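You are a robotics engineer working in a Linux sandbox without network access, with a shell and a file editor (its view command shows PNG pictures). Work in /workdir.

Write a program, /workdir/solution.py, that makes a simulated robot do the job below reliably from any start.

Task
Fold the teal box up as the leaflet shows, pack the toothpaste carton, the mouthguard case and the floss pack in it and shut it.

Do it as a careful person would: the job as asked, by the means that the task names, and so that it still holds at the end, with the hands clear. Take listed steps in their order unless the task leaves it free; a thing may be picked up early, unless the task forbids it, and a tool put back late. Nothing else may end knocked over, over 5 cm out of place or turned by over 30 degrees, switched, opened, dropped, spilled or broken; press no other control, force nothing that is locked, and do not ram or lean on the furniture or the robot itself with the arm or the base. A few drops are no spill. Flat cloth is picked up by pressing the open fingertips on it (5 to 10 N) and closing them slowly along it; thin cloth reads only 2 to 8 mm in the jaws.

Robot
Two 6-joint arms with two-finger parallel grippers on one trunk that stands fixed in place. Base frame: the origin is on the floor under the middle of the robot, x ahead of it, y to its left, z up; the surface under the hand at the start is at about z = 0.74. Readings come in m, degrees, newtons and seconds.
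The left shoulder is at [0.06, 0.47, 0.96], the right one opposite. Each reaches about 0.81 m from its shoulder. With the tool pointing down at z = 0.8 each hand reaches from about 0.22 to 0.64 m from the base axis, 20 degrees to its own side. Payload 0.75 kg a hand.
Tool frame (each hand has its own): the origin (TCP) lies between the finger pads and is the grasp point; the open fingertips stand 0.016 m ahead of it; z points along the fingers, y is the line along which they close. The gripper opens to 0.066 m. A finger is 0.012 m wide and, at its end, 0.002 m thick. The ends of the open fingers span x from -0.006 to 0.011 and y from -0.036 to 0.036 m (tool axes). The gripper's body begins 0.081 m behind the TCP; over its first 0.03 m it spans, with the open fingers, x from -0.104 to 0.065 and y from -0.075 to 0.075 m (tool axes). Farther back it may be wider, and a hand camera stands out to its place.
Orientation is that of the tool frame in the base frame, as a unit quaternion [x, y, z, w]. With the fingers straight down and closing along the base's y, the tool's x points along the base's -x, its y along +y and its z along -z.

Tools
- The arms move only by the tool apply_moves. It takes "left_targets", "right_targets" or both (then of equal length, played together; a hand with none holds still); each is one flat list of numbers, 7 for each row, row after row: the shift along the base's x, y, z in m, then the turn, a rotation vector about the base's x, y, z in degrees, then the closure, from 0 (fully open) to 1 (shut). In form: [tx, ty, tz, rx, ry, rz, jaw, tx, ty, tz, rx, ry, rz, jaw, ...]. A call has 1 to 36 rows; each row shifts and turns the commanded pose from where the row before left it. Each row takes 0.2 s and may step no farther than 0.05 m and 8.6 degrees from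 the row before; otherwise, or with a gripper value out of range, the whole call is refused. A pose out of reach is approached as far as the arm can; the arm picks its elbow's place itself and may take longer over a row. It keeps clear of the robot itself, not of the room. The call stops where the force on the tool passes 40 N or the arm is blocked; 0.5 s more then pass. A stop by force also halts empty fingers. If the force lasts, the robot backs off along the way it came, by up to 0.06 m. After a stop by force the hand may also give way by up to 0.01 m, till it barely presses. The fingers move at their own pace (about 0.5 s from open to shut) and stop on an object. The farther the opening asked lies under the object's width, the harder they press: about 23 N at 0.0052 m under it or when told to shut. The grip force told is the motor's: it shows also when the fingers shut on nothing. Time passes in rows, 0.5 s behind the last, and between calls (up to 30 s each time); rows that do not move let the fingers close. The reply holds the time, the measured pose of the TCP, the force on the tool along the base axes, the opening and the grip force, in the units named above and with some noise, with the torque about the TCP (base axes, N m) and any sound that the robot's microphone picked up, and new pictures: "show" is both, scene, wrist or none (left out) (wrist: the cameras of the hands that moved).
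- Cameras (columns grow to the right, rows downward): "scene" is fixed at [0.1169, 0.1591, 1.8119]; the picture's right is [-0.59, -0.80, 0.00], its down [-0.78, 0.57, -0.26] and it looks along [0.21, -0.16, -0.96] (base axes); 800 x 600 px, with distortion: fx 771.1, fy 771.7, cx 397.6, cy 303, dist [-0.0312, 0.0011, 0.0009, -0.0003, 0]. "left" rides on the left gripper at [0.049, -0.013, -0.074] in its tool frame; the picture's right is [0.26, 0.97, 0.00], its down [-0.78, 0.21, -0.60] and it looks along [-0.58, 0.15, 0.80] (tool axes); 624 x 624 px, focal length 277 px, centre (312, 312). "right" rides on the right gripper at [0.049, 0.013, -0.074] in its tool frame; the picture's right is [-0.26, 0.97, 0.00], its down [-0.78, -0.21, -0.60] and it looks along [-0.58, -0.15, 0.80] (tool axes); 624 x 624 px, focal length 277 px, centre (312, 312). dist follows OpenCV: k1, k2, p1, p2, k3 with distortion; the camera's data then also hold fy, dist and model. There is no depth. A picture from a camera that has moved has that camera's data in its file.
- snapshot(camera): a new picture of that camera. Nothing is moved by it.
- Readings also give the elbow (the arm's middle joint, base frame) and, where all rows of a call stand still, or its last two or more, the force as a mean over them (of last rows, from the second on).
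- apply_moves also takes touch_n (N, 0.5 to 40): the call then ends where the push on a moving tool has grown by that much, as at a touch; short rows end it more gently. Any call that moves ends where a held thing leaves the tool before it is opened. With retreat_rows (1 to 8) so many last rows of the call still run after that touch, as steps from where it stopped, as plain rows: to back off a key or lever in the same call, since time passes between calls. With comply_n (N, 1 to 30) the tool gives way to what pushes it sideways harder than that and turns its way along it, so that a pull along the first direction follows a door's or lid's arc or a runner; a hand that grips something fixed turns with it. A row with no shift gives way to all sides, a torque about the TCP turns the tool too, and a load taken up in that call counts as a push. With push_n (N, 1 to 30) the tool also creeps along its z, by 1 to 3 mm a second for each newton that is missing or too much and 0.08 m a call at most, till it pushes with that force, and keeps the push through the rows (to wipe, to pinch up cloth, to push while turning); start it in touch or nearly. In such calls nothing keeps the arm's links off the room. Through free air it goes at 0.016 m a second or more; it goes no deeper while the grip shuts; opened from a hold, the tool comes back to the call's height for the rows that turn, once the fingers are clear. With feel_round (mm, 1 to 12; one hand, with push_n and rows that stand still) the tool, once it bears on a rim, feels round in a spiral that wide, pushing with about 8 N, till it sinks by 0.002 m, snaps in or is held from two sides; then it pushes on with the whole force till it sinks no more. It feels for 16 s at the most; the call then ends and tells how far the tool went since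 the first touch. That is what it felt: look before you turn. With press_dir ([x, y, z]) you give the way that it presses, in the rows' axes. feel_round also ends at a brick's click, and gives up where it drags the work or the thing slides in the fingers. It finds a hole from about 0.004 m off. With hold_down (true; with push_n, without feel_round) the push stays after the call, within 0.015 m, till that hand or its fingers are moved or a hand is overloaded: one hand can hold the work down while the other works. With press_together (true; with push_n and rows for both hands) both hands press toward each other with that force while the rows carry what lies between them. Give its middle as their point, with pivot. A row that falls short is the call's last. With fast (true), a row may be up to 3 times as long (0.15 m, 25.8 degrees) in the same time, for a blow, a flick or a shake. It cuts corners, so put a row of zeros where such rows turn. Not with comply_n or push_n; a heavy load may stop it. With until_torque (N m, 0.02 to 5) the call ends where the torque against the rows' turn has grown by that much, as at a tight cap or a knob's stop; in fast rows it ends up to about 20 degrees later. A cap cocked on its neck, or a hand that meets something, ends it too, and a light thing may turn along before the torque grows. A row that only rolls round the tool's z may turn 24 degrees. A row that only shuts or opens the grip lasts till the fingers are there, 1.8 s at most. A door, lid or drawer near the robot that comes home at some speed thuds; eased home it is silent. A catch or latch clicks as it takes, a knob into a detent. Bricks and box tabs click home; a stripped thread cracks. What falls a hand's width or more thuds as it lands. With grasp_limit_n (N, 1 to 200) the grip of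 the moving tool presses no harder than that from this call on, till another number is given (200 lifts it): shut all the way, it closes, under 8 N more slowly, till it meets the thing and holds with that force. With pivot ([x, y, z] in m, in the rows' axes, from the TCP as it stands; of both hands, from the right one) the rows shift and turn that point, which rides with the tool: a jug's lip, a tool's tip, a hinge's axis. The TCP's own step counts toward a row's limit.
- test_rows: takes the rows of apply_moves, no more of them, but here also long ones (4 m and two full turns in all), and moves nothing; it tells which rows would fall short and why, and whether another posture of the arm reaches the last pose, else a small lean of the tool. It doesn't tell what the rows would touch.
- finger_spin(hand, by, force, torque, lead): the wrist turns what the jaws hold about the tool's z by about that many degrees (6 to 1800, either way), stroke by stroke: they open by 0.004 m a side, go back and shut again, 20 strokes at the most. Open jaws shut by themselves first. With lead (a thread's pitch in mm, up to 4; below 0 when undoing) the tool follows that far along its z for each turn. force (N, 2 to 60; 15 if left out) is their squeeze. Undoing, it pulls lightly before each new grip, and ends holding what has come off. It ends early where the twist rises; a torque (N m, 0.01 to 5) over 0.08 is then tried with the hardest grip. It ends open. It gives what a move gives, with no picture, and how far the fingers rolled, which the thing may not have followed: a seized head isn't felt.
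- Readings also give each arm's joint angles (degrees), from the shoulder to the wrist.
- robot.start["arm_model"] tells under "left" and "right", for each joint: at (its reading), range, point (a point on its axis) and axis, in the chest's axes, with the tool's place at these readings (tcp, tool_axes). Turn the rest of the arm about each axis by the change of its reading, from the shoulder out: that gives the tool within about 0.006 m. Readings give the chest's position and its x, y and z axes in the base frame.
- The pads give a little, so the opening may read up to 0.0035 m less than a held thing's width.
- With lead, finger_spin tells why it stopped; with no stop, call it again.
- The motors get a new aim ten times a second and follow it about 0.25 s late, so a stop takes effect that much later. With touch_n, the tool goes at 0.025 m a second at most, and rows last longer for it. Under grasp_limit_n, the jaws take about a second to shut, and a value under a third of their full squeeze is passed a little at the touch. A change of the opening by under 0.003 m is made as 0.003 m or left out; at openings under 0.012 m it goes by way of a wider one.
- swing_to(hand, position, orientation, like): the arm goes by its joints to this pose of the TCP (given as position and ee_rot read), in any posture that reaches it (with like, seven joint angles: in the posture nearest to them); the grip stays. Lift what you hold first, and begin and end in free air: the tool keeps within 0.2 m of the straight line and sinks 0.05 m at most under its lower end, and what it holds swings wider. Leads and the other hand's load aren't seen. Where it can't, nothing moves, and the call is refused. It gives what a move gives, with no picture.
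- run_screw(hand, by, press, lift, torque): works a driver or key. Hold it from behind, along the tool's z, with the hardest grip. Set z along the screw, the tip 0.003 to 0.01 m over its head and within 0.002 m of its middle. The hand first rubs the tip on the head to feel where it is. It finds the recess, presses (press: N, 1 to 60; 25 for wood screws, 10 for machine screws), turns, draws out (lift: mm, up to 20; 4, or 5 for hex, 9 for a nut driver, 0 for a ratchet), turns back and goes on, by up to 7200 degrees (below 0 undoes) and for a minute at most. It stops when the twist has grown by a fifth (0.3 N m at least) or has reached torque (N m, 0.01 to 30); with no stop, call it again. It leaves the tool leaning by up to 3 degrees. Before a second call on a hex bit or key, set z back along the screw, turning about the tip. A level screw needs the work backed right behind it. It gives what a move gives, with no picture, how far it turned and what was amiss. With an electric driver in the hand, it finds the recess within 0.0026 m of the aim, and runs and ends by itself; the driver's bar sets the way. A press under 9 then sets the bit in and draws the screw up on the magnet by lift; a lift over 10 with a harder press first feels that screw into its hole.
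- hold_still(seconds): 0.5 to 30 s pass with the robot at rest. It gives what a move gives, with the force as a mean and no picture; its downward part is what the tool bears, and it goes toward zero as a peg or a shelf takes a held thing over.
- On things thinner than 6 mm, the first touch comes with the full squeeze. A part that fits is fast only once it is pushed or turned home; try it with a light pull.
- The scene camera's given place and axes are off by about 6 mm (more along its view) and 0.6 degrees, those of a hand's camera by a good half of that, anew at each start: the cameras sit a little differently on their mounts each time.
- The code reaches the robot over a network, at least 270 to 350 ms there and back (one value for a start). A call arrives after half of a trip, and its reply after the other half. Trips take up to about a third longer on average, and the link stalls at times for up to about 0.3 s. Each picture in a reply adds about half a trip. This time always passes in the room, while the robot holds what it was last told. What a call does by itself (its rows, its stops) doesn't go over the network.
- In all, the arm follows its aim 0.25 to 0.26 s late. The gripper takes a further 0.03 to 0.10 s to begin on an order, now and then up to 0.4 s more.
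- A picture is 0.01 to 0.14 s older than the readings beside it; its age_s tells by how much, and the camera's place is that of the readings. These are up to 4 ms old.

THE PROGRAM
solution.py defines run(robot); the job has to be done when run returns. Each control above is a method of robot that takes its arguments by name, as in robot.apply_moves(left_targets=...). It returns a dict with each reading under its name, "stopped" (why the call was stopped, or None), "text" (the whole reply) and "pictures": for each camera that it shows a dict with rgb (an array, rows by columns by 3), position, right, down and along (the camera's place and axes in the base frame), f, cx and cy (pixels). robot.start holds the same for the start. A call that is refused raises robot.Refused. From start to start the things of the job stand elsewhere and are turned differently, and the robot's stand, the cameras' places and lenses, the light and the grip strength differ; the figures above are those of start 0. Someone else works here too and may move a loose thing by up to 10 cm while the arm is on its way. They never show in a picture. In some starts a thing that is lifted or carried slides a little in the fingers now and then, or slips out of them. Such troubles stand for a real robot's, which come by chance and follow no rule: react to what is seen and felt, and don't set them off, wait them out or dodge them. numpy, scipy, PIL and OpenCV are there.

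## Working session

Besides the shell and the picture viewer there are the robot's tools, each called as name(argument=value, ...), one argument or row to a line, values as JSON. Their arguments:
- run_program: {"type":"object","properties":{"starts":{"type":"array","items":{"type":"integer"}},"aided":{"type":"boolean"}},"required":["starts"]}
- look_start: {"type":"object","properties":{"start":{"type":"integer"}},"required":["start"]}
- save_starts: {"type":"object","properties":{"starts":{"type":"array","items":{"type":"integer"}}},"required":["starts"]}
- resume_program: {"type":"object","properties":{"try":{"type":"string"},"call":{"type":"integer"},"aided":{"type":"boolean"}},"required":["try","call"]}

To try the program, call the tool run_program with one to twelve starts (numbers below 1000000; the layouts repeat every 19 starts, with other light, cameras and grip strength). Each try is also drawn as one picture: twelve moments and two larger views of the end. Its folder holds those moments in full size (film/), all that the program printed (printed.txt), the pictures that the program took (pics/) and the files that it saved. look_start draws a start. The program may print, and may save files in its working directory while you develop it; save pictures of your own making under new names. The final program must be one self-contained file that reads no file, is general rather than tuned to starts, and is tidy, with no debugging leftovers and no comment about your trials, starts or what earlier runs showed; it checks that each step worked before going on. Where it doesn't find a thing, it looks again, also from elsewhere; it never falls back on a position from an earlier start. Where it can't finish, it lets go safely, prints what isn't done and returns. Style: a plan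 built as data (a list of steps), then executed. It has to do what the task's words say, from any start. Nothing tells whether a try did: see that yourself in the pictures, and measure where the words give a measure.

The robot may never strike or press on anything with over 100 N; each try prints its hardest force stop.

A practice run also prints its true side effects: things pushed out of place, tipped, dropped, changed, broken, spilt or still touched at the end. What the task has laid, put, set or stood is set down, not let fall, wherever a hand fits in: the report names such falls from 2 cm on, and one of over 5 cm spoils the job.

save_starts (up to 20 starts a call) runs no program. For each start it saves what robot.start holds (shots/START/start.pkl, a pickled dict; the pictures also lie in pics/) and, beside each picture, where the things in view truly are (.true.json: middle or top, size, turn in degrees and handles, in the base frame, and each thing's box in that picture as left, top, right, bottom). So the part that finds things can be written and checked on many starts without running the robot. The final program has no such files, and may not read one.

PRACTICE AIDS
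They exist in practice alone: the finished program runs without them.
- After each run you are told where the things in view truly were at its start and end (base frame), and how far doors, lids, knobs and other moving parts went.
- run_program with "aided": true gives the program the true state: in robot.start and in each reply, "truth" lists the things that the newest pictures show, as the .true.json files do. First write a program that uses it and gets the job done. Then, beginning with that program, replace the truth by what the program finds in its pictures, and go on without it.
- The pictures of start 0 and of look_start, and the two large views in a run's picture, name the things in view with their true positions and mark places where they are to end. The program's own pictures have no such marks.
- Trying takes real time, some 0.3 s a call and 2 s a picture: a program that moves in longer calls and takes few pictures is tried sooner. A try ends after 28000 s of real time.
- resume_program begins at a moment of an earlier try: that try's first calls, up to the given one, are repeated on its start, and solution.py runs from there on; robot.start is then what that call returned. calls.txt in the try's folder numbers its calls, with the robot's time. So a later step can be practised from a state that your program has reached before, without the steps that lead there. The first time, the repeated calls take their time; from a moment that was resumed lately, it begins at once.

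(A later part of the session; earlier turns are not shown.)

```bash
cd /workdir && wc -l src/*.py dev/*.py && cat src/a_head.py src/b_box.py
```

```text
   127 src/a_head.py
    92 src/b_box.py
   295 src/c_track.py
   234 src/d_rig.py
   438 src/e_steps.py
    24 src/f_plan.py
     6 dev/an.py
   114 dev/arm.py
    59 dev/base0.py
    10 dev/build.py
    12 dev/c.py
    19 dev/cal1.py
    32 dev/cal2.py
    27 dev/cal3.py
    23 dev/cal4.py
     8 dev/cl.py
    68 dev/dry.py
     8 dev/f.py
    19 dev/fing.py
    55 dev/fing2.py
    66 dev/fit0.py
    73 dev/harness.py
    24 dev/kin.py
   322 dev/lib0.py
    59 dev/model.py
    15 dev/mont.py
    26 dev/ov.py
    23 dev/p1.py
    20 dev/p2.py
    27 dev/p3.py
    16 dev/p4.py
    18 dev/p5.py
    21 dev/p6.py
    23 dev/p7.py
    37 dev/p8.py
    40 dev/p9.py
    16 dev/pic.py
    27 dev/rect0.py
    25 dev/stiff.py
    20 dev/t1.py
    13 dev/t2.py
    21 dev/t3.py
    25 dev/t4.py
    21 dev/t5.py
    17 dev/tk.py
    16 dev/top.py
  2681 total
"""Fold the teal mailer box, pack the three things in it and shut it.

The box is tracked as a chain of hinged panels in the pictures of all three cameras. The same
filter learns how far each hand truly is from where its motors say it is.

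Box axes (mm): X points away from the robot, Y toward the lid, Z up from the table.
"""
import re
from dataclasses import dataclass, field

import cv2
import numpy as np
from scipy.ndimage import map_coordinates
from scipy.spatial.transform import Rotation

TABLE = 0.74
HANDS = ("left", "right")
EX, EY, EZ = np.eye(3)


class Trouble(Exception):
    """A step did not work out."""


# ---------------------------------------------------------------- geometry

def unit(v):
    v = np.asarray(v, float)
    return v / np.maximum(np.linalg.norm(v, axis=-1, keepdims=True), 1e-12)


def sin(degrees):
    return np.sin(np.radians(degrees))


def cos(degrees):
    return np.cos(np.radians(degrees))


def wrap(degrees):
    return (degrees + 180) % 360 - 180


def turn(vector):
    """Rotation matrix of a rotation vector in degrees."""
    return Rotation.from_rotvec(np.asarray(vector, float), degrees=True).as_matrix()


def turn_between(start, end):
    return Rotation.from_matrix(end @ start.T).as_rotvec(degrees=True)


def axes(z, y):
    """Tool orientation with the fingers along z, closing along y."""
    z = unit(z)
    y = unit(np.asarray(y, float) - z * (z @ y))
    return np.column_stack([np.cross(y, z), y, z])


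def placed(rotation, position):
    frame = np.eye(4)
    frame[:3, :3], frame[:3, 3] = rotation, position
    return frame


def apply(frame, points):
    return np.asarray(points, float) @ frame[:3, :3].T + frame[:3, 3]


def nudged(frame, change):
    """The frame shifted by change[:3] (m) and turned about its origin by change[3:] (degrees)."""
    return placed(turn(change[3:]) @ frame[:3, :3], frame[:3, 3] + change[:3])


# ---------------------------------------------------------------- the arms

SHOULDER = {"left": np.array([0.06, 0.47, 0.96]), "right": np.array([0.06, -0.47, 0.96])}
JOINT_SIGN = {"left": np.array([-1, 1, 1, -1, 1, -1]), "right": np.ones(6)}
UPPER_ARM, FOREARM, WRIST_TO_TCP = np.array([0.05955, 0, 0.3]), 0.3, 0.2
JOINT_LOW = np.array([-172, -60, 35, -170, -100, -170])
JOINT_HIGH = np.array([172, 68, 174, 170, 120, 170])
FINGERTIP = np.array([0.0039, 0, 0.016])
OPEN = 66.0
MOUNT = {"left": placed(turn([-31.16, -23.97, 72.43]), [0.0488, -0.0127, -0.0743]),
         "right": placed(turn([-25.67, -33.36, 100.80]), [0.0488, 0.0127, -0.0743])}


def forward(hand, q):
    """The tool's frame, and each joint's axis and a point on it."""
    base = turn(EZ * q[0])
    upper = base @ turn(EY * q[1])
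    fore = upper @ turn(EY * q[2])
    rolled = fore @ turn(EZ * q[3])
    tool = rolled @ turn(EY * q[4]) @ turn(EZ * q[5])
    elbow = SHOULDER[hand] + upper @ UPPER_ARM
    wrist = elbow + fore[:, 2] * FOREARM
    joint_axes = np.array([EZ, base[:, 1], base[:, 1], fore[:, 2], rolled[:, 1], tool[:, 2]])
    points = np.array([SHOULDER[hand], SHOULDER[hand], elbow, wrist, wrist, wrist])
    return placed(tool, wrist + tool[:, 2] * WRIST_TO_TCP), joint_axes, points


def inverse(hand, tool, near):
    """The joint angles for a tool frame that lie nearest to the given ones."""
    reach = tool[:3, 3] - tool[:3, 2] * WRIST_TO_TCP - SHOULDER[hand]
    length, crank = np.linalg.norm(UPPER_ARM), np.arctan2(UPPER_ARM[0], UPPER_ARM[2])
    bend = np.arccos(np.clip((reach @ reach - length ** 2 - FOREARM ** 2) / (2 * length * FOREARM), -1, 1))
    lift = (np.arctan2(np.hypot(*reach[:2]), reach[2])
            - np.arctan2(FOREARM * np.sin(bend), length + FOREARM * np.cos(bend)))
    arm = np.degrees([np.arctan2(reach[1], reach[0]), lift - crank, bend + crank])
    rest = (turn(EZ * arm[0]) @ turn(EY * (arm[1] + arm[2]))).T @ tool[:3, :3]
    options = []
    for s in (1, -1):
        wrist = np.degrees([np.arctan2(s * rest[1, 2], s * rest[0, 2]),
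                            s * np.arccos(np.clip(rest[2, 2], -1, 1)),
                            np.arctan2(s * rest[2, 1], -s * rest[2, 0])])
        options.append(np.r_[arm, near[3:] + wrap(wrist - near[3:])])
    return min(options, key=lambda q: np.abs(q - near).sum())


def gravity_torques(hand, q):
    tool, joint_axes, points = forward(hand, q)
    shoulder, elbow, wrist = points[[0, 2, 3]]
    masses = [(0.8, 0.3 * shoulder + 0.7 * elbow, 1), (0.75, (elbow + wrist) / 2, 2),
              (0.85, wrist + tool[:3, :3] @ [-0.015, 0, 0.09], 5)]
    return sum(9.81 * mass * np.cross(centre - points, joint_axes)[:, 2] * (np.arange(6) <= last)
               for mass, centre, last in masses)


# ---------------------------------------------------------------- the box

def mirrored(outline, sx=-1, sy=1):
    points = [(sx * x, sy * y) for x, y in outline]
    return points if sx * sy > 0 else points[::-1]


def symmetric(right_half):
    return right_half + mirrored(right_half)


HALF_CARD = 1.5
SIDE = [(86.5, -73.3), (139.5, -73.3), (139.5, 73.3), (86.5, 73.3)]
EAR = [(88.6, 73.3), (137.6, 73.3), (137.6, 112.4), (127.8, 132.4), (89.6, 132.4)]
WING = [(82.2, 134.7), (89.8, 137.1), (99.6, 142.5), (108.9, 153), (118.3, 167.4), (127.4, 185.2),
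        (127.4, 249.2), (82.2, 266.1)]

# name: parent, a point on the crease, the crease's axis, the outline in the flat blank (anticlockwise)
PANELS = {
    "floor": (None, (0, 0), (0, 0), symmetric([(86.5, -76.5), (86.5, 76.5)])),
    "near side": ("floor", (-86.5, 0), (0, 1), mirrored(SIDE)),
    "far side": ("floor", (86.5, 0), (0, -1), SIDE),
    "near front ear": ("near side", (0, -73.3), (-1, 0), mirrored(EAR, -1, -1)),
    "far front ear": ("far side", (0, -73.3), (-1, 0), mirrored(EAR, 1, -1)),
    "near back ear": ("near side", (0, 73.3), (1, 0), mirrored(EAR)),
    "far back ear": ("far side", (0, 73.3), (1, 0), EAR),
    "front wall": ("floor", (0, -76.5), (-1, 0), symmetric([(86.5, -129.6), (86.5, -76.5)])),
    "wall top": ("front wall", (0, -129.6), (-1, 0), symmetric([(83.5, -136.4), (83.5, -129.6)])),
    "inner wall": ("wall top", (0, -136.4), (-1, 0), symmetric([(81, -186.7), (83.5, -136.4)])),
    "back wall": ("floor", (0, 76.5), (1, 0), symmetric([(86.5, 76.5), (86.5, 129.6)])),
    "lid": ("back wall", (0, 129.6), (1, 0), symmetric([(82.2, 129.6), (82.2, 273.1)])),
    "near wing": ("lid", (-82.2, 0), (0, 1), mirrored(WING)),
    "far wing": ("lid", (82.2, 0), (0, -1), WING),
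    "flap": ("lid", (0, 273.1), (1, 0), symmetric([(77, 273.1), (65.3, 318.6)])),
}
NAMES = list(PANELS)
PARENT = [NAMES.index(PANELS[name][0] or name) for name in NAMES]
CREASE_POINT = np.array([(*PANELS[name][1], 0) for name in NAMES]) / 1000
CREASE_AXIS = np.array([(*PANELS[name][2], 0) for name in NAMES], float)


def panel_frames(pose, angles):
    """Each panel's frame for a pose (x, y, yaw) and the crease angles in the order of NAMES[1:]."""
    frames = [placed(turn(EZ * pose[2]), [pose[0], pose[1], TABLE + HALF_CARD / 1000])]
    for i, rotation in enumerate(turn(CREASE_AXIS[1:] * np.asarray(angles)[:, None]), 1):
        frames.append(frames[PARENT[i]] @ placed(rotation, CREASE_POINT[i] - rotation @ CREASE_POINT[i]))
    return np.array(frames)


def survey_panels():
    """The panels as bounding planes, as points along their rims, and which creases carry them."""
    planes, cut, rims = [], [], []
    carried = np.eye(len(NAMES), dtype=bool)
    for i, name in enumerate(NAMES):
        carried[i] |= carried[PARENT[i]]
        creases = [k for k in range(1, len(NAMES)) if i in (k, PARENT[k])]
        corners = np.array([(x, y, 0) for x, y in PANELS[name][3]]) / 1000
        bounds = [(*EZ, HALF_CARD / 1000, False), (*-EZ, HALF_CARD / 1000, False)]
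        for a, b in zip(corners, np.roll(corners, -1, 0)):
            along = unit(b - a)
            out = np.cross(along, EZ)
            folded = any(np.abs(np.cross([a, b] - CREASE_POINT[k], CREASE_AXIS[k])).max() < 1e-4 for k in creases)
            bounds.append((*out, out @ a, not folded))
            count = int(max(1, np.linalg.norm(b - a) // 0.004))
            for point in a + np.outer((np.arange(count) + 0.5) / count, b - a):
                on_tab = point[1] < -0.186 and 0.028 < abs(point[0]) < 0.066
                rims += [(i, *(point + side * EZ * HALF_CARD / 1000), *along) for side in (1, -1) if not on_tab]
        bounds = np.array(bounds + bounds[:1] * (10 - len(bounds)))
        planes.append(bounds[:, :4])
        cut.append(bounds[:, 4] > 0)
    rims = np.array(rims)
    return np.array(planes), np.array(cut), rims[:, 0].astype(int), rims[:, 1:4], rims[:, 4:], carried


PLANES, CUT_EDGE, RIM_PANEL, RIM_POINT, RIM_ALONG, CARRIED_BY = survey_panels()


def cast_rays(frames, eye, targets):
    """Where rays from the eye first meet the card (1 is at the target), and whether it is teal there."""
    normals = np.einsum("pij,pkj->kpi", frames[:, :3, :3], PLANES[..., :3])
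    gaps = PLANES[..., 3].T + np.einsum("kpi,pi->kp", normals, frames[:, :3, 3] - eye)
    rates = (normals @ (targets - eye).T).astype(np.float32)
    rates[rates == 0] = 1e-9
    crossings = gaps[..., None].astype(np.float32) / rates
    entries = np.where(rates < 0, crossings, 0)
    entry, leave = entries.max(0), np.where(rates > 0, crossings, np.inf).min(0)
    entry[entry >= leave] = np.inf
    panel, ray = entry.argmin(0), np.arange(len(targets))
    face = entries[:, panel, ray].argmax(0)
    return entry[panel, ray], np.isfinite(entry[panel, ray]) & ~CUT_EDGE[panel, face]
```

```bash
cd /workdir && cat src/c_track.py
```

```text
# ---------------------------------------------------------------- seeing

class Picture:
    def __init__(self, camera, data):
        self.camera, self.data, self.rgb = camera, data, data["rgb"]
        self.focal = np.array([data["f"], data.get("fy", data["f"])])
        self.centre = np.array([data["cx"], data["cy"]]) - 0.5
        given = np.column_stack([data["right"], data["down"], data["along"]])
        self.frame = placed(Rotation.from_matrix(given).as_matrix(), data["position"])
        smooth = cv2.GaussianBlur(self.rgb.astype(np.float32), (0, 0), 0.7)
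        r, g, b = np.moveaxis(smooth, 2, 0)
        self.brightness = smooth.max(2)
        self.chroma = (g + b) / 2 - r
        strength = (np.minimum(g, b) - r) / (g + r + 20)
        self.teal = (np.clip((strength - 0.08) / 0.1, 0, 1) * (b < 1.3 * g) * (g < 1.5 * b)).astype(np.float32)
        dark = ((self.brightness < 62) & (self.teal < 0.5)).astype(np.uint8)
        dark = cv2.dilate(cv2.morphologyEx(dark, cv2.MORPH_OPEN, np.ones((7, 7))), np.ones((7, 7)))
        self.clear = 1 - dark.astype(np.float32)

    def project(self, frame, points):
        local = (points - frame[:3, 3]) @ frame[:3, :3]
        x, y = np.moveaxis(local[..., :2] / np.maximum(local[..., 2:], 1e-3), -1, 0)
        k1, k2, p1, p2, k3 = self.data.get("dist", np.zeros(5))
        r = np.minimum(x * x + y * y, 2)
        gain = 1 + r * (k1 + r * (k2 + r * k3))
        bent = [x * gain + 2 * p1 * x * y + p2 * (r + 2 * x * x), y * gain + p1 * (r + 2 * y * y) + 2 * p2 * x * y]
        return np.stack(bent, -1) * self.focal + self.centre


def sample(image, pixels, order=1):
    return map_coordinates(image, np.moveaxis(pixels[..., ::-1], -1, 0), order=order)


def profiles(pixels, normals, span):
    """Offsets up to span, and the pixels along each normal in half steps, 3 px farther both ways."""
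    steps = np.arange(-span - 3, span + 3.01, 0.5)
    return steps[6:-6], pixels[:, None] + normals[:, None] * steps[:, None]


def best_offsets(offsets, strength):
    """Where each row of edge strengths peaks, to a fraction of a pixel, and how high."""
    row = np.arange(len(strength))
    peak = np.argmax(strength * np.exp(-0.5 * (offsets / offsets[-1]) ** 2), 1)
    before, at, after = (strength[row, np.clip(peak + k, 0, len(offsets) - 1)] for k in (-1, 0, 1))
    return offsets[peak] + 0.5 * np.clip((before - after) / (2 * (before - 2 * at + after) - 1e-6), -0.5, 0.5), at


def fit_mount(picture, width):
    """The hand camera's frame in the tool, found from the outline of the fingers."""
    points, along = [], []
    for s in (1, -1):
        for back in np.arange(2, 30, 1.5):
            points += [[8.72 + 0.207 * back, s * (width / 2 + 2.5 + 0.414 * back), 16 - back],
                       [-0.96 - 0.35 * back, s * (width / 2 + 0.094 * back), 16 - back]]
            along += [[0.207 * s, 0.414, -s], [0.35 * s, -0.094, s]]
        for x in np.linspace(0.5, 7.3, 10):
            points.append([x, s * width / 2, 16])
            along.append([s, 0, 0])
    points, along = np.array(points) / 1000, np.array(along)
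    prior, change = np.repeat([0.003, 0.3], 3), np.zeros(6)

    def seen(at, change):
        return picture.project(nudged(MOUNT[picture.camera], change), at)

    for span in (24, 16, 10, 5, 3):
        pixels = seen(points, change)
        normals = unit(seen(points + along * 1e-4, change) - pixels)[:, ::-1] * [1, -1]
        offsets, line = profiles(pixels, normals, span)
        grey = sample(picture.brightness, line)
        found, strength = best_offsets(offsets, np.where(grey[:, :-12] < 70, grey[:, 8:-4] - grey[:, 4:-8], 0))
        edges = pixels + normals * found[:, None]
        for _ in range(4):
            miss = np.sum((seen(points, change) - edges) * normals, 1)
            slope = np.column_stack([np.sum((seen(points, change + step) - edges) * normals, 1) - miss
                                     for step in np.diag(prior) / 100]) * 100
            weight = (strength > 15) / (1 + (5 * miss / span) ** 2)
            change -= prior * np.linalg.solve(slope.T @ (slope * weight[:, None]) + np.eye(6),
                                              slope.T @ (weight * miss) + change / prior)
    return nudged(MOUNT[picture.camera], change), np.mean((strength > 15) & (np.abs(miss) < 0.7))


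POSE, ANGLES, SCENE = slice(0, 3), slice(3, 17), slice(35, 41)
JOINTS = {"left": slice(17, 23), "right": slice(26, 32)}
SHIFT = {"left": slice(23, 26), "right": slice(32, 35)}
HAND_BALLS = [((0, 0, -0.14), 0.06), ((-0.095, 0, -0.115), 0.05), ((0.045, 0, -0.09), 0.04),
              ((0, 0.045, -0.09), 0.045), ((0, -0.045, -0.09), 0.045), ((0, 0, -0.035), 0.03)]
JOINT_DOUBT = np.array([1.0, 1.5, 1.5, 2.0, 2.0, 2.0])


class Tracker:
    """A Kalman filter over the box's pose and creases and the errors of both arms and the scene camera."""

    def __init__(self):
        arm = [*JOINT_DOUBT, 0.003, 0.003, 0.003]
        self.x = np.zeros(41)
        self.cov = np.diag(np.r_[0.02, 0.02, 5, np.full(14, 0.5), arm, arm, np.repeat([0.006, 0.6], 3)] ** 2)
        self.joints, self.width, self.mount = {}, dict.fromkeys(HANDS, OPEN), dict(MOUNT)
        self.random = np.random.default_rng(0)

    def angle(self, name):
        return self.x[2 + NAMES.index(name)]

    def doubt(self, name):
        i = 2 + NAMES.index(name)
        return np.sqrt(self.cov[i, i])

    def expect(self, name, angle, doubt):
        i = 2 + NAMES.index(name)
        self.cov[i], self.cov[:, i] = 0, 0
        self.x[i], self.cov[i, i] = angle, doubt ** 2

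    def may_have_slid(self, millimetres):
        self.cov[POSE, POSE] += np.diag([millimetres / 1000, millimetres / 1000, millimetres / 3]) ** 2

    def arm_moved(self, hand, joints):
        travel = np.abs(joints - self.joints.get(hand, joints))
        self.cov[JOINTS[hand], JOINTS[hand]] += np.diag(0.005 * travel)
        self.cov[SHIFT[hand], SHIFT[hand]] += np.eye(3) * 1e-8 * travel.sum()
        self.joints[hand] = joints

    def frames(self, x=None):
        x = self.x if x is None else x
        return panel_frames(x[POSE], x[ANGLES])

    def tool(self, hand, joints=None, x=None):
        """The tool's true frame at these joint readings."""
        x = self.x if x is None else x
        tool = forward(hand, (self.joints[hand] if joints is None else joints) + x[JOINTS[hand]])[0]
        return placed(tool[:3, :3], tool[:3, 3] + x[SHIFT[hand]])

    def camera(self, picture, x=None):
        x = self.x if x is None else x
        if picture.camera == "scene":
            return nudged(picture.frame, x[SCENE])
        return self.tool(picture.camera, x=x) @ self.mount[picture.camera]

    def hidden(self, picture, eye, points):
        """Which points the robot's own arms or base plate hide."""
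        rays = points - eye
        hidden = (picture.camera == "scene") & (eye[0] + rays[:, 0] * (0.84 - eye[2]) / rays[:, 2] < 0.185)
        for hand in HANDS:
            links = forward(hand, self.joints[hand] + self.x[JOINTS[hand]])[2][[0, 2, 3]]
            balls = [(c, 0.055) for a, b in zip(links, links[1:]) for c in np.linspace(a, b, 8)]
            balls += [(apply(self.tool(hand), c), radius) for c, radius in HAND_BALLS]
            if hand == picture.camera:
                knuckles = [(0.017, side * (self.width[hand] / 2000 + 0.014), -0.043) for side in (1, -1)]
                balls = [(c, 0.017) for c in apply(self.tool(hand), knuckles)]
            for centre, radius in balls:
                nearest = np.clip(rays @ (centre - eye) / np.sum(rays * rays, 1), 0, 1)
                hidden |= np.linalg.norm(eye + rays * nearest[:, None] - centre, axis=1) < radius
        return hidden

    def edges(self, picture, x, probe=1.5, ignore=()):
        """The rim points at which teal should end: panel, point, pixel, outward normal and m per pixel."""
        frames, camera = self.frames(x), self.camera(picture, x)
        eye = camera[:3, 3]
        points = np.einsum("nij,nj->ni", frames[RIM_PANEL, :3, :3], RIM_POINT) + frames[RIM_PANEL, :3, 3]
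        along = np.einsum("nij,nj->ni", frames[RIM_PANEL, :3, :3], RIM_ALONG)
        pixels, depth = picture.project(camera, points), (points - eye) @ camera[:3, 2]
        keep = np.flatnonzero((depth > 0.02) & (sample(picture.clear, pixels) > 0.5) & ~np.isin(RIM_PANEL, ignore))
        keep = keep[~self.hidden(picture, eye, points[keep])]
        keep = keep[cast_rays(frames, eye, points[keep])[0] > 1 - 0.0005 / depth[keep]]
        points, pixels, along = points[keep], pixels[keep], along[keep]
        tangents = picture.project(camera, points + along * 1e-4) - pixels
        normals = unit(tangents)[:, ::-1] * [1, -1]
        across = unit(np.cross(along, points - eye))
        rate = np.sum((picture.project(camera, points + across * 1e-4) - pixels) * normals, 1) / 1e-4
        across /= np.where(np.abs(rate) < 1, 1, rate)[:, None]
        ahead, behind = (cast_rays(frames, eye, points + s * probe * across)[1] for s in (1, -1))
        out = np.where(behind, 1, -1)[:, None]
        lit = np.cross(along, frames[RIM_PANEL[keep], :3, 2])[:, 2] > 0.3
        beyond, within = (cast_rays(frames, eye, points + px * out * across)[1] for px in (2.5 * probe, -4))
        use = (ahead != behind) & within & (lit | ~beyond)
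        return RIM_PANEL[keep][use], points[use], pixels[use], (normals * out)[use], (across * out)[use]

    def slopes(self, picture, x, panels, points, across):
        """How many pixels each edge point moves outward for a change of each state."""
        frames, pull = self.frames(x), across / np.sum(across * across, 1, keepdims=True)

        def about(axis, pivot):
            return np.radians(np.sum(pull * np.cross(axis, points - pivot), 1))

        slopes = np.zeros((len(points), 41))
        slopes[:, POSE] = np.column_stack([pull[:, :2], about(EZ, frames[0, :3, 3])])
        for i in range(1, len(NAMES)):
            slopes[:, 2 + i] = CARRIED_BY[panels, i] * about(frames[i, :3, :3] @ CREASE_AXIS[i],
                                                            apply(frames[i], CREASE_POINT[i]))
        hand = picture.camera
        if hand == "scene":
            eye = self.camera(picture, x)[:3, 3]
            slopes[:, SCENE] = -np.column_stack([pull, *(about(axis, eye) for axis in np.eye(3))])
        else:
            _, joint_axes, pivots = forward(hand, self.joints[hand] + x[JOINTS[hand]])
            slopes[:, JOINTS[hand]] = -np.column_stack(list(map(about, joint_axes, pivots + x[SHIFT[hand]])))
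            slopes[:, SHIFT[hand]] = -pull
        return slopes

    @staticmethod
    def find_edges(picture, pixels, normals, span):
        """How far outward of each pixel the teal ends, and whether it does so within span."""
        offsets, line = profiles(pixels, normals, span)
        chroma, teal, clear = (sample(image, line) for image in (picture.chroma, picture.teal, picture.clear))
        faded = (teal[:, 9:-3] < 0.5) | (np.minimum(chroma[:, 7:-5], chroma[:, 9:-3]) < 0.55 * chroma[:, 2:-10])
        ends = (teal[:, 2:-10] > 0.7) & faded & (clear[:, 8:-4] > 0.9)
        found, strength = best_offsets(offsets, (chroma[:, 4:-8] - chroma[:, 8:-4]) * ends)
        return found, strength > 6

    def align_roughly(self, picture, x, ignore):
        """A random search within the present doubt for the state that covers the teal best."""
        root = np.linalg.cholesky(self.cov + 1e-12 * np.eye(41))
        mean, spread = np.linalg.solve(root, x - self.x), np.eye(41) * 1.3
        for blur in (10, 6, 3):
            x = self.x + root @ mean
            panels, points, pixels, normals, across = (a[::2] for a in self.edges(picture, x, 4, ignore))
            if len(panels) < 10:
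                break
            slopes = self.slopes(picture, x, panels, points, across) @ root
            basis = np.linalg.svd(slopes, full_matrices=False)[2][:8]
            cover = cv2.GaussianBlur((picture.teal - 0.5) * picture.clear, (0, 0), blur / 2)
            step, doubt = np.zeros(len(basis)), basis @ spread @ basis.T
            for _ in range(4):
                trials = np.vstack([step, self.random.multivariate_normal(step, doubt, 400)])
                moved = pixels + (trials @ (slopes @ basis.T).T)[..., None] * normals
                score = (sample(cover, moved - blur * normals, 0) - sample(cover, moved + blur * normals, 0)).sum(1)
                best = trials[np.argsort(np.sum((mean + trials @ basis) ** 2, 1) - 2 * score)[:30]]
                step, doubt = best.mean(0), np.cov(best.T) + 0.15 * doubt
            mean, spread = mean + step @ basis, spread * 0.3
        return self.x + root @ mean

    def align(self, picture, x, spans, ignore=()):
        """Fit the edges; returns the state and its covariance."""
        cov = self.cov
        for span in spans:
            panels, points, pixels, normals, across = self.edges(picture, x, ignore=ignore)
            found, ok = self.find_edges(picture, pixels, normals, span)
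            slopes = self.slopes(picture, x, panels, points, across)
            wanted = found + slopes @ (x - self.x)
            for _ in range(4):
                miss = wanted - slopes @ (x - self.x)
                weight = ok / (1 + (4 * miss / span) ** 2) / (1.5 + span / 4) ** 2
                cov = np.linalg.solve(np.eye(41) + self.cov @ slopes.T @ (slopes * weight[:, None]), self.cov)
                x = self.x + cov @ slopes.T @ (weight * wanted)
        return x, (cov + cov.T) / 2

    def agreement(self, picture, x, span=2):
        """For each panel, how many of its edge points were found and how many were expected."""
        panels, _, pixels, normals, _ = self.edges(picture, x)
        ok = self.find_edges(picture, pixels, normals, span)[1]
        return np.bincount(panels, ok, len(NAMES)), np.bincount(panels, minlength=len(NAMES))

    def scan(self, picture, name, angles):
        """How well the picture agrees with each of these angles of a crease."""
        x, scores = self.x.copy(), []
        for x[2 + NAMES.index(name)] in angles:
            found, expected = self.agreement(picture, x)
            scores.append(np.sum(found - 0.5 * expected))
        return np.array(scores)

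    def search(self, picture, turns):
        """Look for the box all over the table, turned by any of these angles from its last known yaw."""
        camera, cell = self.camera(picture), 0.004
        eye, pose = camera[:3, 3], self.x[POSE].copy()
        grid = np.stack(np.meshgrid(np.arange(-0.3, 1.1, cell), np.arange(-0.9, 0.9, cell)), -1)
        ground = np.concatenate([grid, np.full_like(grid[..., :1], TABLE)], -1)
        view = sample((picture.teal - 0.5) * picture.clear, picture.project(camera, ground))
        view[self.hidden(picture, eye, ground.reshape(-1, 3)).reshape(view.shape)] = 0
        shape = np.zeros((181, 181), np.uint8)
        for frame, name in zip(self.frames(), NAMES):
            rays = apply(frame, [(x / 1000, y / 1000, 0) for x, y in PANELS[name][3]]) - eye
            shadow = eye[:2] + rays[:, :2] * (TABLE - eye[2]) / rays[:, 2:]
            cv2.fillConvexPoly(shape, np.int32(np.round((shadow - pose[:2]) / cell + 90)), 1)
        pattern = 2 * shape.astype(np.float32) - cv2.dilate(shape, np.ones((11, 11)))
        matches = []
        for angle in turns:
            turned = cv2.warpAffine(pattern, cv2.getRotationMatrix2D((90, 90), -float(angle), 1), (181, 181))
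            _, score, _, (column, row) = cv2.minMaxLoc(cv2.matchTemplate(view, turned, cv2.TM_CCORR))
            matches.append((score, *grid[row + 90, column + 90], wrap(pose[2] + angle)))
        self.x[POSE] = max(matches)[1:]
        self.cov[POSE], self.cov[:, POSE] = 0, 0
        self.may_have_slid(10)

    def update(self, picture):
        """Take a picture in. Returns the share of the expected edges that it shows; a poor fit is dropped.

        Panels whose angle is in much doubt are left out."""
        unsure = [i for i in range(1, len(NAMES)) if self.doubt(NAMES[i]) > 8]
        ignore = CARRIED_BY[:, unsure].any(1)
        x = self.align_roughly(picture, self.x, np.flatnonzero(ignore))
        x, cov = self.align(picture, x, (10, 6, 4, 3, 2), np.flatnonzero(ignore))
        found, expected = (counts[~ignore].sum() for counts in self.agreement(picture, x))
        share = found / max(expected, 40)
        if share >= 0.6:
            self.x, self.cov = x, cov
        return share
```

```bash
cd /workdir && cat src/d_rig.py
```

```text
# ---------------------------------------------------------------- moving

DEAD_BAND = np.array([0.15, 1.05, 0.37, 0.12, 0.2, 0.1])
SAG = np.array([0, 0.18, 0.03, 0.3, 0.15, 0])
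STIFFNESS = np.array([2.8, 2.85, 5.3, 2.2, 4.0, 1.0])
DOWN = axes(-EZ, EY)


@dataclass
class Way:
    """A place for the middle of the fingertips, the tool's axes, the opening (mm) and the push (N) there."""
    position: np.ndarray
    rotation: np.ndarray
    opening: float = None
    push: np.ndarray = field(default_factory=lambda: np.zeros(3))


class Spot:
    """Axes that lie on the table, in which ways are given in mm."""

    def __init__(self, x, y, yaw):
        self.pose = np.array([x, y, yaw])
        self.frame = placed(turn(EZ * yaw), [x, y, TABLE])

    def __call__(self, point, rotation, opening=None, push=(0, 0, 0)):
        yaw = self.frame[:3, :3]
        return Way(apply(self.frame, np.divide(point, 1000)), yaw @ rotation, opening, yaw @ push)

    def local(self, position):
        return (position - self.frame[:3, 3]) @ self.frame[:3, :3] * 1000


def closure(opening):
    return float(np.clip(1 - opening / OPEN, 0, 1))


def row_between(start, end):
    """The shift and turn from one frame to another, and how many rows they take."""
    row = np.r_[end[:3, 3] - start[:3, 3], turn_between(start[:3, :3], end[:3, :3])]
    return row, max(1, np.linalg.norm(row[:3]) / 0.0495, np.linalg.norm(row[3:]) / 8.5)


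class Arm:
    """Turns ways into rows, making up for the joints' friction, sag and reading errors."""

    def __init__(self, hand, tracker, reading):
        self.hand, self.tracker, self.slack, self.rise = hand, tracker, np.zeros(6), 0
        self.read(reading)
        self.settle()
        self.opening = self.width

    def read(self, reading):
        joints = np.array(reading[self.hand + "_joint angles"])[[0, 1, 3, 4, 5, 6]] * JOINT_SIGN[self.hand]
        tool, joint_axes, points = forward(self.hand, joints)
        slopes = np.cross(joint_axes, tool[:3, 3] - points)
        miss = reading[self.hand + "_position"] - tool[:3, 3]
        self.joints = joints + np.degrees(slopes @ np.linalg.solve(slopes.T @ slopes + 0.01 * np.eye(3), miss))
        self.tracker.arm_moved(self.hand, self.joints)
        self.width = self.tracker.width[self.hand] = reading[self.hand + "_grip_width"] * 1000
        self.squeeze = reading[self.hand + "_finger_force"]
        self.force = np.array(reading[self.hand + "_contact_force"])

    def command_for(self, joints, push):
        tool, joint_axes, points = forward(self.hand, joints)
        wind_up = np.cross(joint_axes, apply(tool, FINGERTIP) - points) @ push / STIFFNESS
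        return forward(self.hand, joints + wind_up + self.slack - SAG * gravity_torques(self.hand, joints))[0]

    def push_for(self, shift):
        """The push on the fingertips that makes the joints give by this much."""
        tool, joint_axes, points = forward(self.hand, self.joints)
        levers = np.cross(joint_axes, apply(tool, FINGERTIP) - points)
        return np.linalg.solve(levers.T @ (levers * np.radians(1 / STIFFNESS)[:, None]), shift)

    def settle(self):
        """Take the arm's present place as the one that its command stands for."""
        self.goal, self.push, self.rise = self.joints, np.zeros(3), 0
        self.command = self.command_for(self.goal, self.push)

    def way_at(self, joints):
        tool = self.tracker.tool(self.hand, joints)
        return Way(apply(tool, FINGERTIP) - self.rise * EZ, tool[:3, :3])

    def here(self):
        return self.way_at(self.joints)

    def joints_for(self, way, near):
        error, shift = self.tracker.x[JOINTS[self.hand]], self.tracker.x[SHIFT[self.hand]]
        tool = placed(way.rotation, way.position + self.rise * EZ - way.rotation @ FINGERTIP - shift)
        return inverse(self.hand, tool, near + error) - error

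    def plan(self, ways, step, degrees):
        """The commanded frames and openings, one for each row, that lead through the ways."""
        frames, openings, start = [self.command], [self.opening], self.way_at(self.goal)
        for way in ways:
            push, opening = self.push, self.opening
            widening = 0 if way.opening is None else way.opening - opening
            shift, swing = way.position - start.position, turn_between(start.rotation, way.rotation)
            count = int(np.ceil(max(1, np.linalg.norm(shift) * 1000 / step, np.linalg.norm(swing) / degrees,
                                    abs(widening) / step, np.linalg.norm(way.push - push) / 7) - 1e-6))
            for part in np.arange(1, count + 1) / count:
                between = Way(start.position + shift * part, turn(swing * part) @ start.rotation)
                joints = self.joints_for(between, self.goal)
                self.slack = np.clip(self.slack + 10 * (joints - self.goal), -DEAD_BAND, DEAD_BAND)
                self.goal, self.push, self.opening = joints, push + (way.push - push) * part, opening + widening * part
                command = self.command_for(joints, self.push)
                repeats = int(np.ceil(row_between(frames[-1], command)[1]))
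                frames += [command] * repeats
                openings += [self.opening] * repeats
            start = way
        # The fingers follow their orders a row sooner than the arm does.
        return list(zip(frames[1:] + frames[-1:] * int(openings[-1] != openings[-2]), openings))

    def rows(self, plan):
        rows = []
        for command, opening in plan:
            row, lengths = row_between(self.command, command)
            self.command = nudged(self.command, row / lengths)
            rows += [*map(float, row / lengths), closure(opening)]
        return rows


class Rig:
    """The robot with its cameras."""

    PARKED = {"left": (0.27, 0.55, 1.03), "right": (0.27, -0.5, 1.03)}

    def __init__(self, robot):
        self.robot, self.tracker = robot, Tracker()
        self.arms = {hand: Arm(hand, self.tracker, robot.start) for hand in HANDS}
        self.reply, self.seen, self.clicks = robot.start, None, 0

    def call(self, control, **arguments):
        self.reply = getattr(self.robot, control)(**arguments)
        self.clicks += str(self.reply.get("heard")).count("click")
        if "left_position" in self.reply:
            for arm in self.arms.values():
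                arm.read(self.reply)
        return self.reply

    def move(self, step=40, degrees=7.5, pressing=False, options=None, **ways):
        """Lead one or both hands through their ways. Raises Trouble if they are stopped."""
        arms = [self.arms[hand] for hand in ways]
        plans = [arm.plan(ways[arm.hand], step, degrees) for arm in arms]
        count, done = max(map(len, plans)), 0
        while done < count:
            part = range(done, min(count, done + 36))
            targets = {arm.hand + "_targets": arm.rows([plan[min(i, len(plan) - 1)] for i in part])
                       for arm, plan in zip(arms, plans)}
            stopped = self.call("apply_moves", **targets, **(options or {}))["stopped"]
            done += len(part)
            if stopped:
                for arm in arms:
                    arm.command = forward(arm.hand, arm.joints)[0]
                if "left the tool" not in stopped:
                    for arm in arms:
                        arm.goal, arm.push = arm.joints, np.zeros(3)
                    raise Trouble(stopped)
                row = re.search(r"row (\d+)", stopped)
                done = part[int(row[1]) - 1] if row else part[-1]
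            elif any(float(metres) > 0.006 or float(angle) > 6 for metres, angle in
                     re.findall(r"short by ([\d.]+) m and ([\d.]+) degrees", self.reply["text"])):
                for arm in arms:
                    arm.settle()
                raise Trouble("a place is out of reach")
        if not pressing:
            for arm in arms:
                arm.settle()

    def press(self, **ways):
        """Bear down with each way's push, finding the true height of what lies under the fingers by feel."""
        for _ in range(5):
            self.move(step=4, pressing=True, **{hand: [way] for hand, way in ways.items()})
            misses = {hand: self.arms[hand].here().position[2] - way.position[2] for hand, way in ways.items()}
            note(self, "press " + " ".join(f"{m*1000:.1f}/{self.arms[h].force[2]:.0f}" for h, m in misses.items()))
            if max(map(abs, misses.values())) < 0.0015:
                return
            for hand, miss in misses.items():
                self.arms[hand].rise += miss
        raise Trouble("the card is not under the fingers")

    def lead(self, hand, way, most=12):
        """Go to a way against the card's spring, pushing as much harder as it takes."""
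        arm = self.arms[hand]
        push = arm.push
        for _ in range(3):
            self.move(step=10, degrees=5, pressing=True, **{hand: [Way(way.position, way.rotation, way.opening, push)]})
            lag = way.position - arm.here().position
            if np.linalg.norm(lag) < 0.004:
                return
            push = push + 0.7 * arm.push_for(lag)
            push = push * min(1, most / np.linalg.norm(push))

    def follow(self, steps, **manner):
        """Like move, for a list of steps that each give a way for every moving hand."""
        self.move(**{hand: [step[hand] for step in steps] for hand in steps[0]}, **manner)

    def grip(self, hand, opening, limit=200):
        """Move the fingers alone."""
        self.arms[hand].opening = opening
        self.call("apply_moves", **{hand + "_targets": [0] * 6 + [closure(opening)]}, grasp_limit_n=limit)

    def wait(self, seconds):
        self.call("hold_still", seconds=seconds)

    def picture(self, camera):
        return Picture(camera, self.call("snapshot", camera=camera)["pictures"][camera])

    def look(self, camera):
        self.seen = self.picture(camera)
        return self.tracker.update(self.seen)

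    def box(self):
        return Spot(*self.tracker.x[POSE])

    def travel(self, **ways):
        """Go to a way over the top of everything on the table."""
        routes = {}
        for hand, way in ways.items():
            here = self.arms[hand].here()
            up, over = (np.r_[w.position[:2], max(w.position[2], TABLE + 0.12)] for w in (here, way))
            routes[hand] = [Way(up, here.rotation), Way(over, way.rotation, way.opening), way]
            if np.linalg.norm(turn_between(here.rotation, way.rotation)) > 140:
                routes[hand].insert(1, Way((up + over) / 2, DOWN))
        self.move(**routes)

    def park(self, *hands):
        """Clear the scene camera's view."""
        ways = {hand: Way(np.array(self.PARKED[hand]), axes(-EZ, EX if hand == "left" else -EX)) for hand in hands}
        away = {hand: way for hand, way in ways.items()
                if np.linalg.norm(self.arms[hand].here().position - way.position) > 0.03}
        if away:
            self.travel(**away)
```

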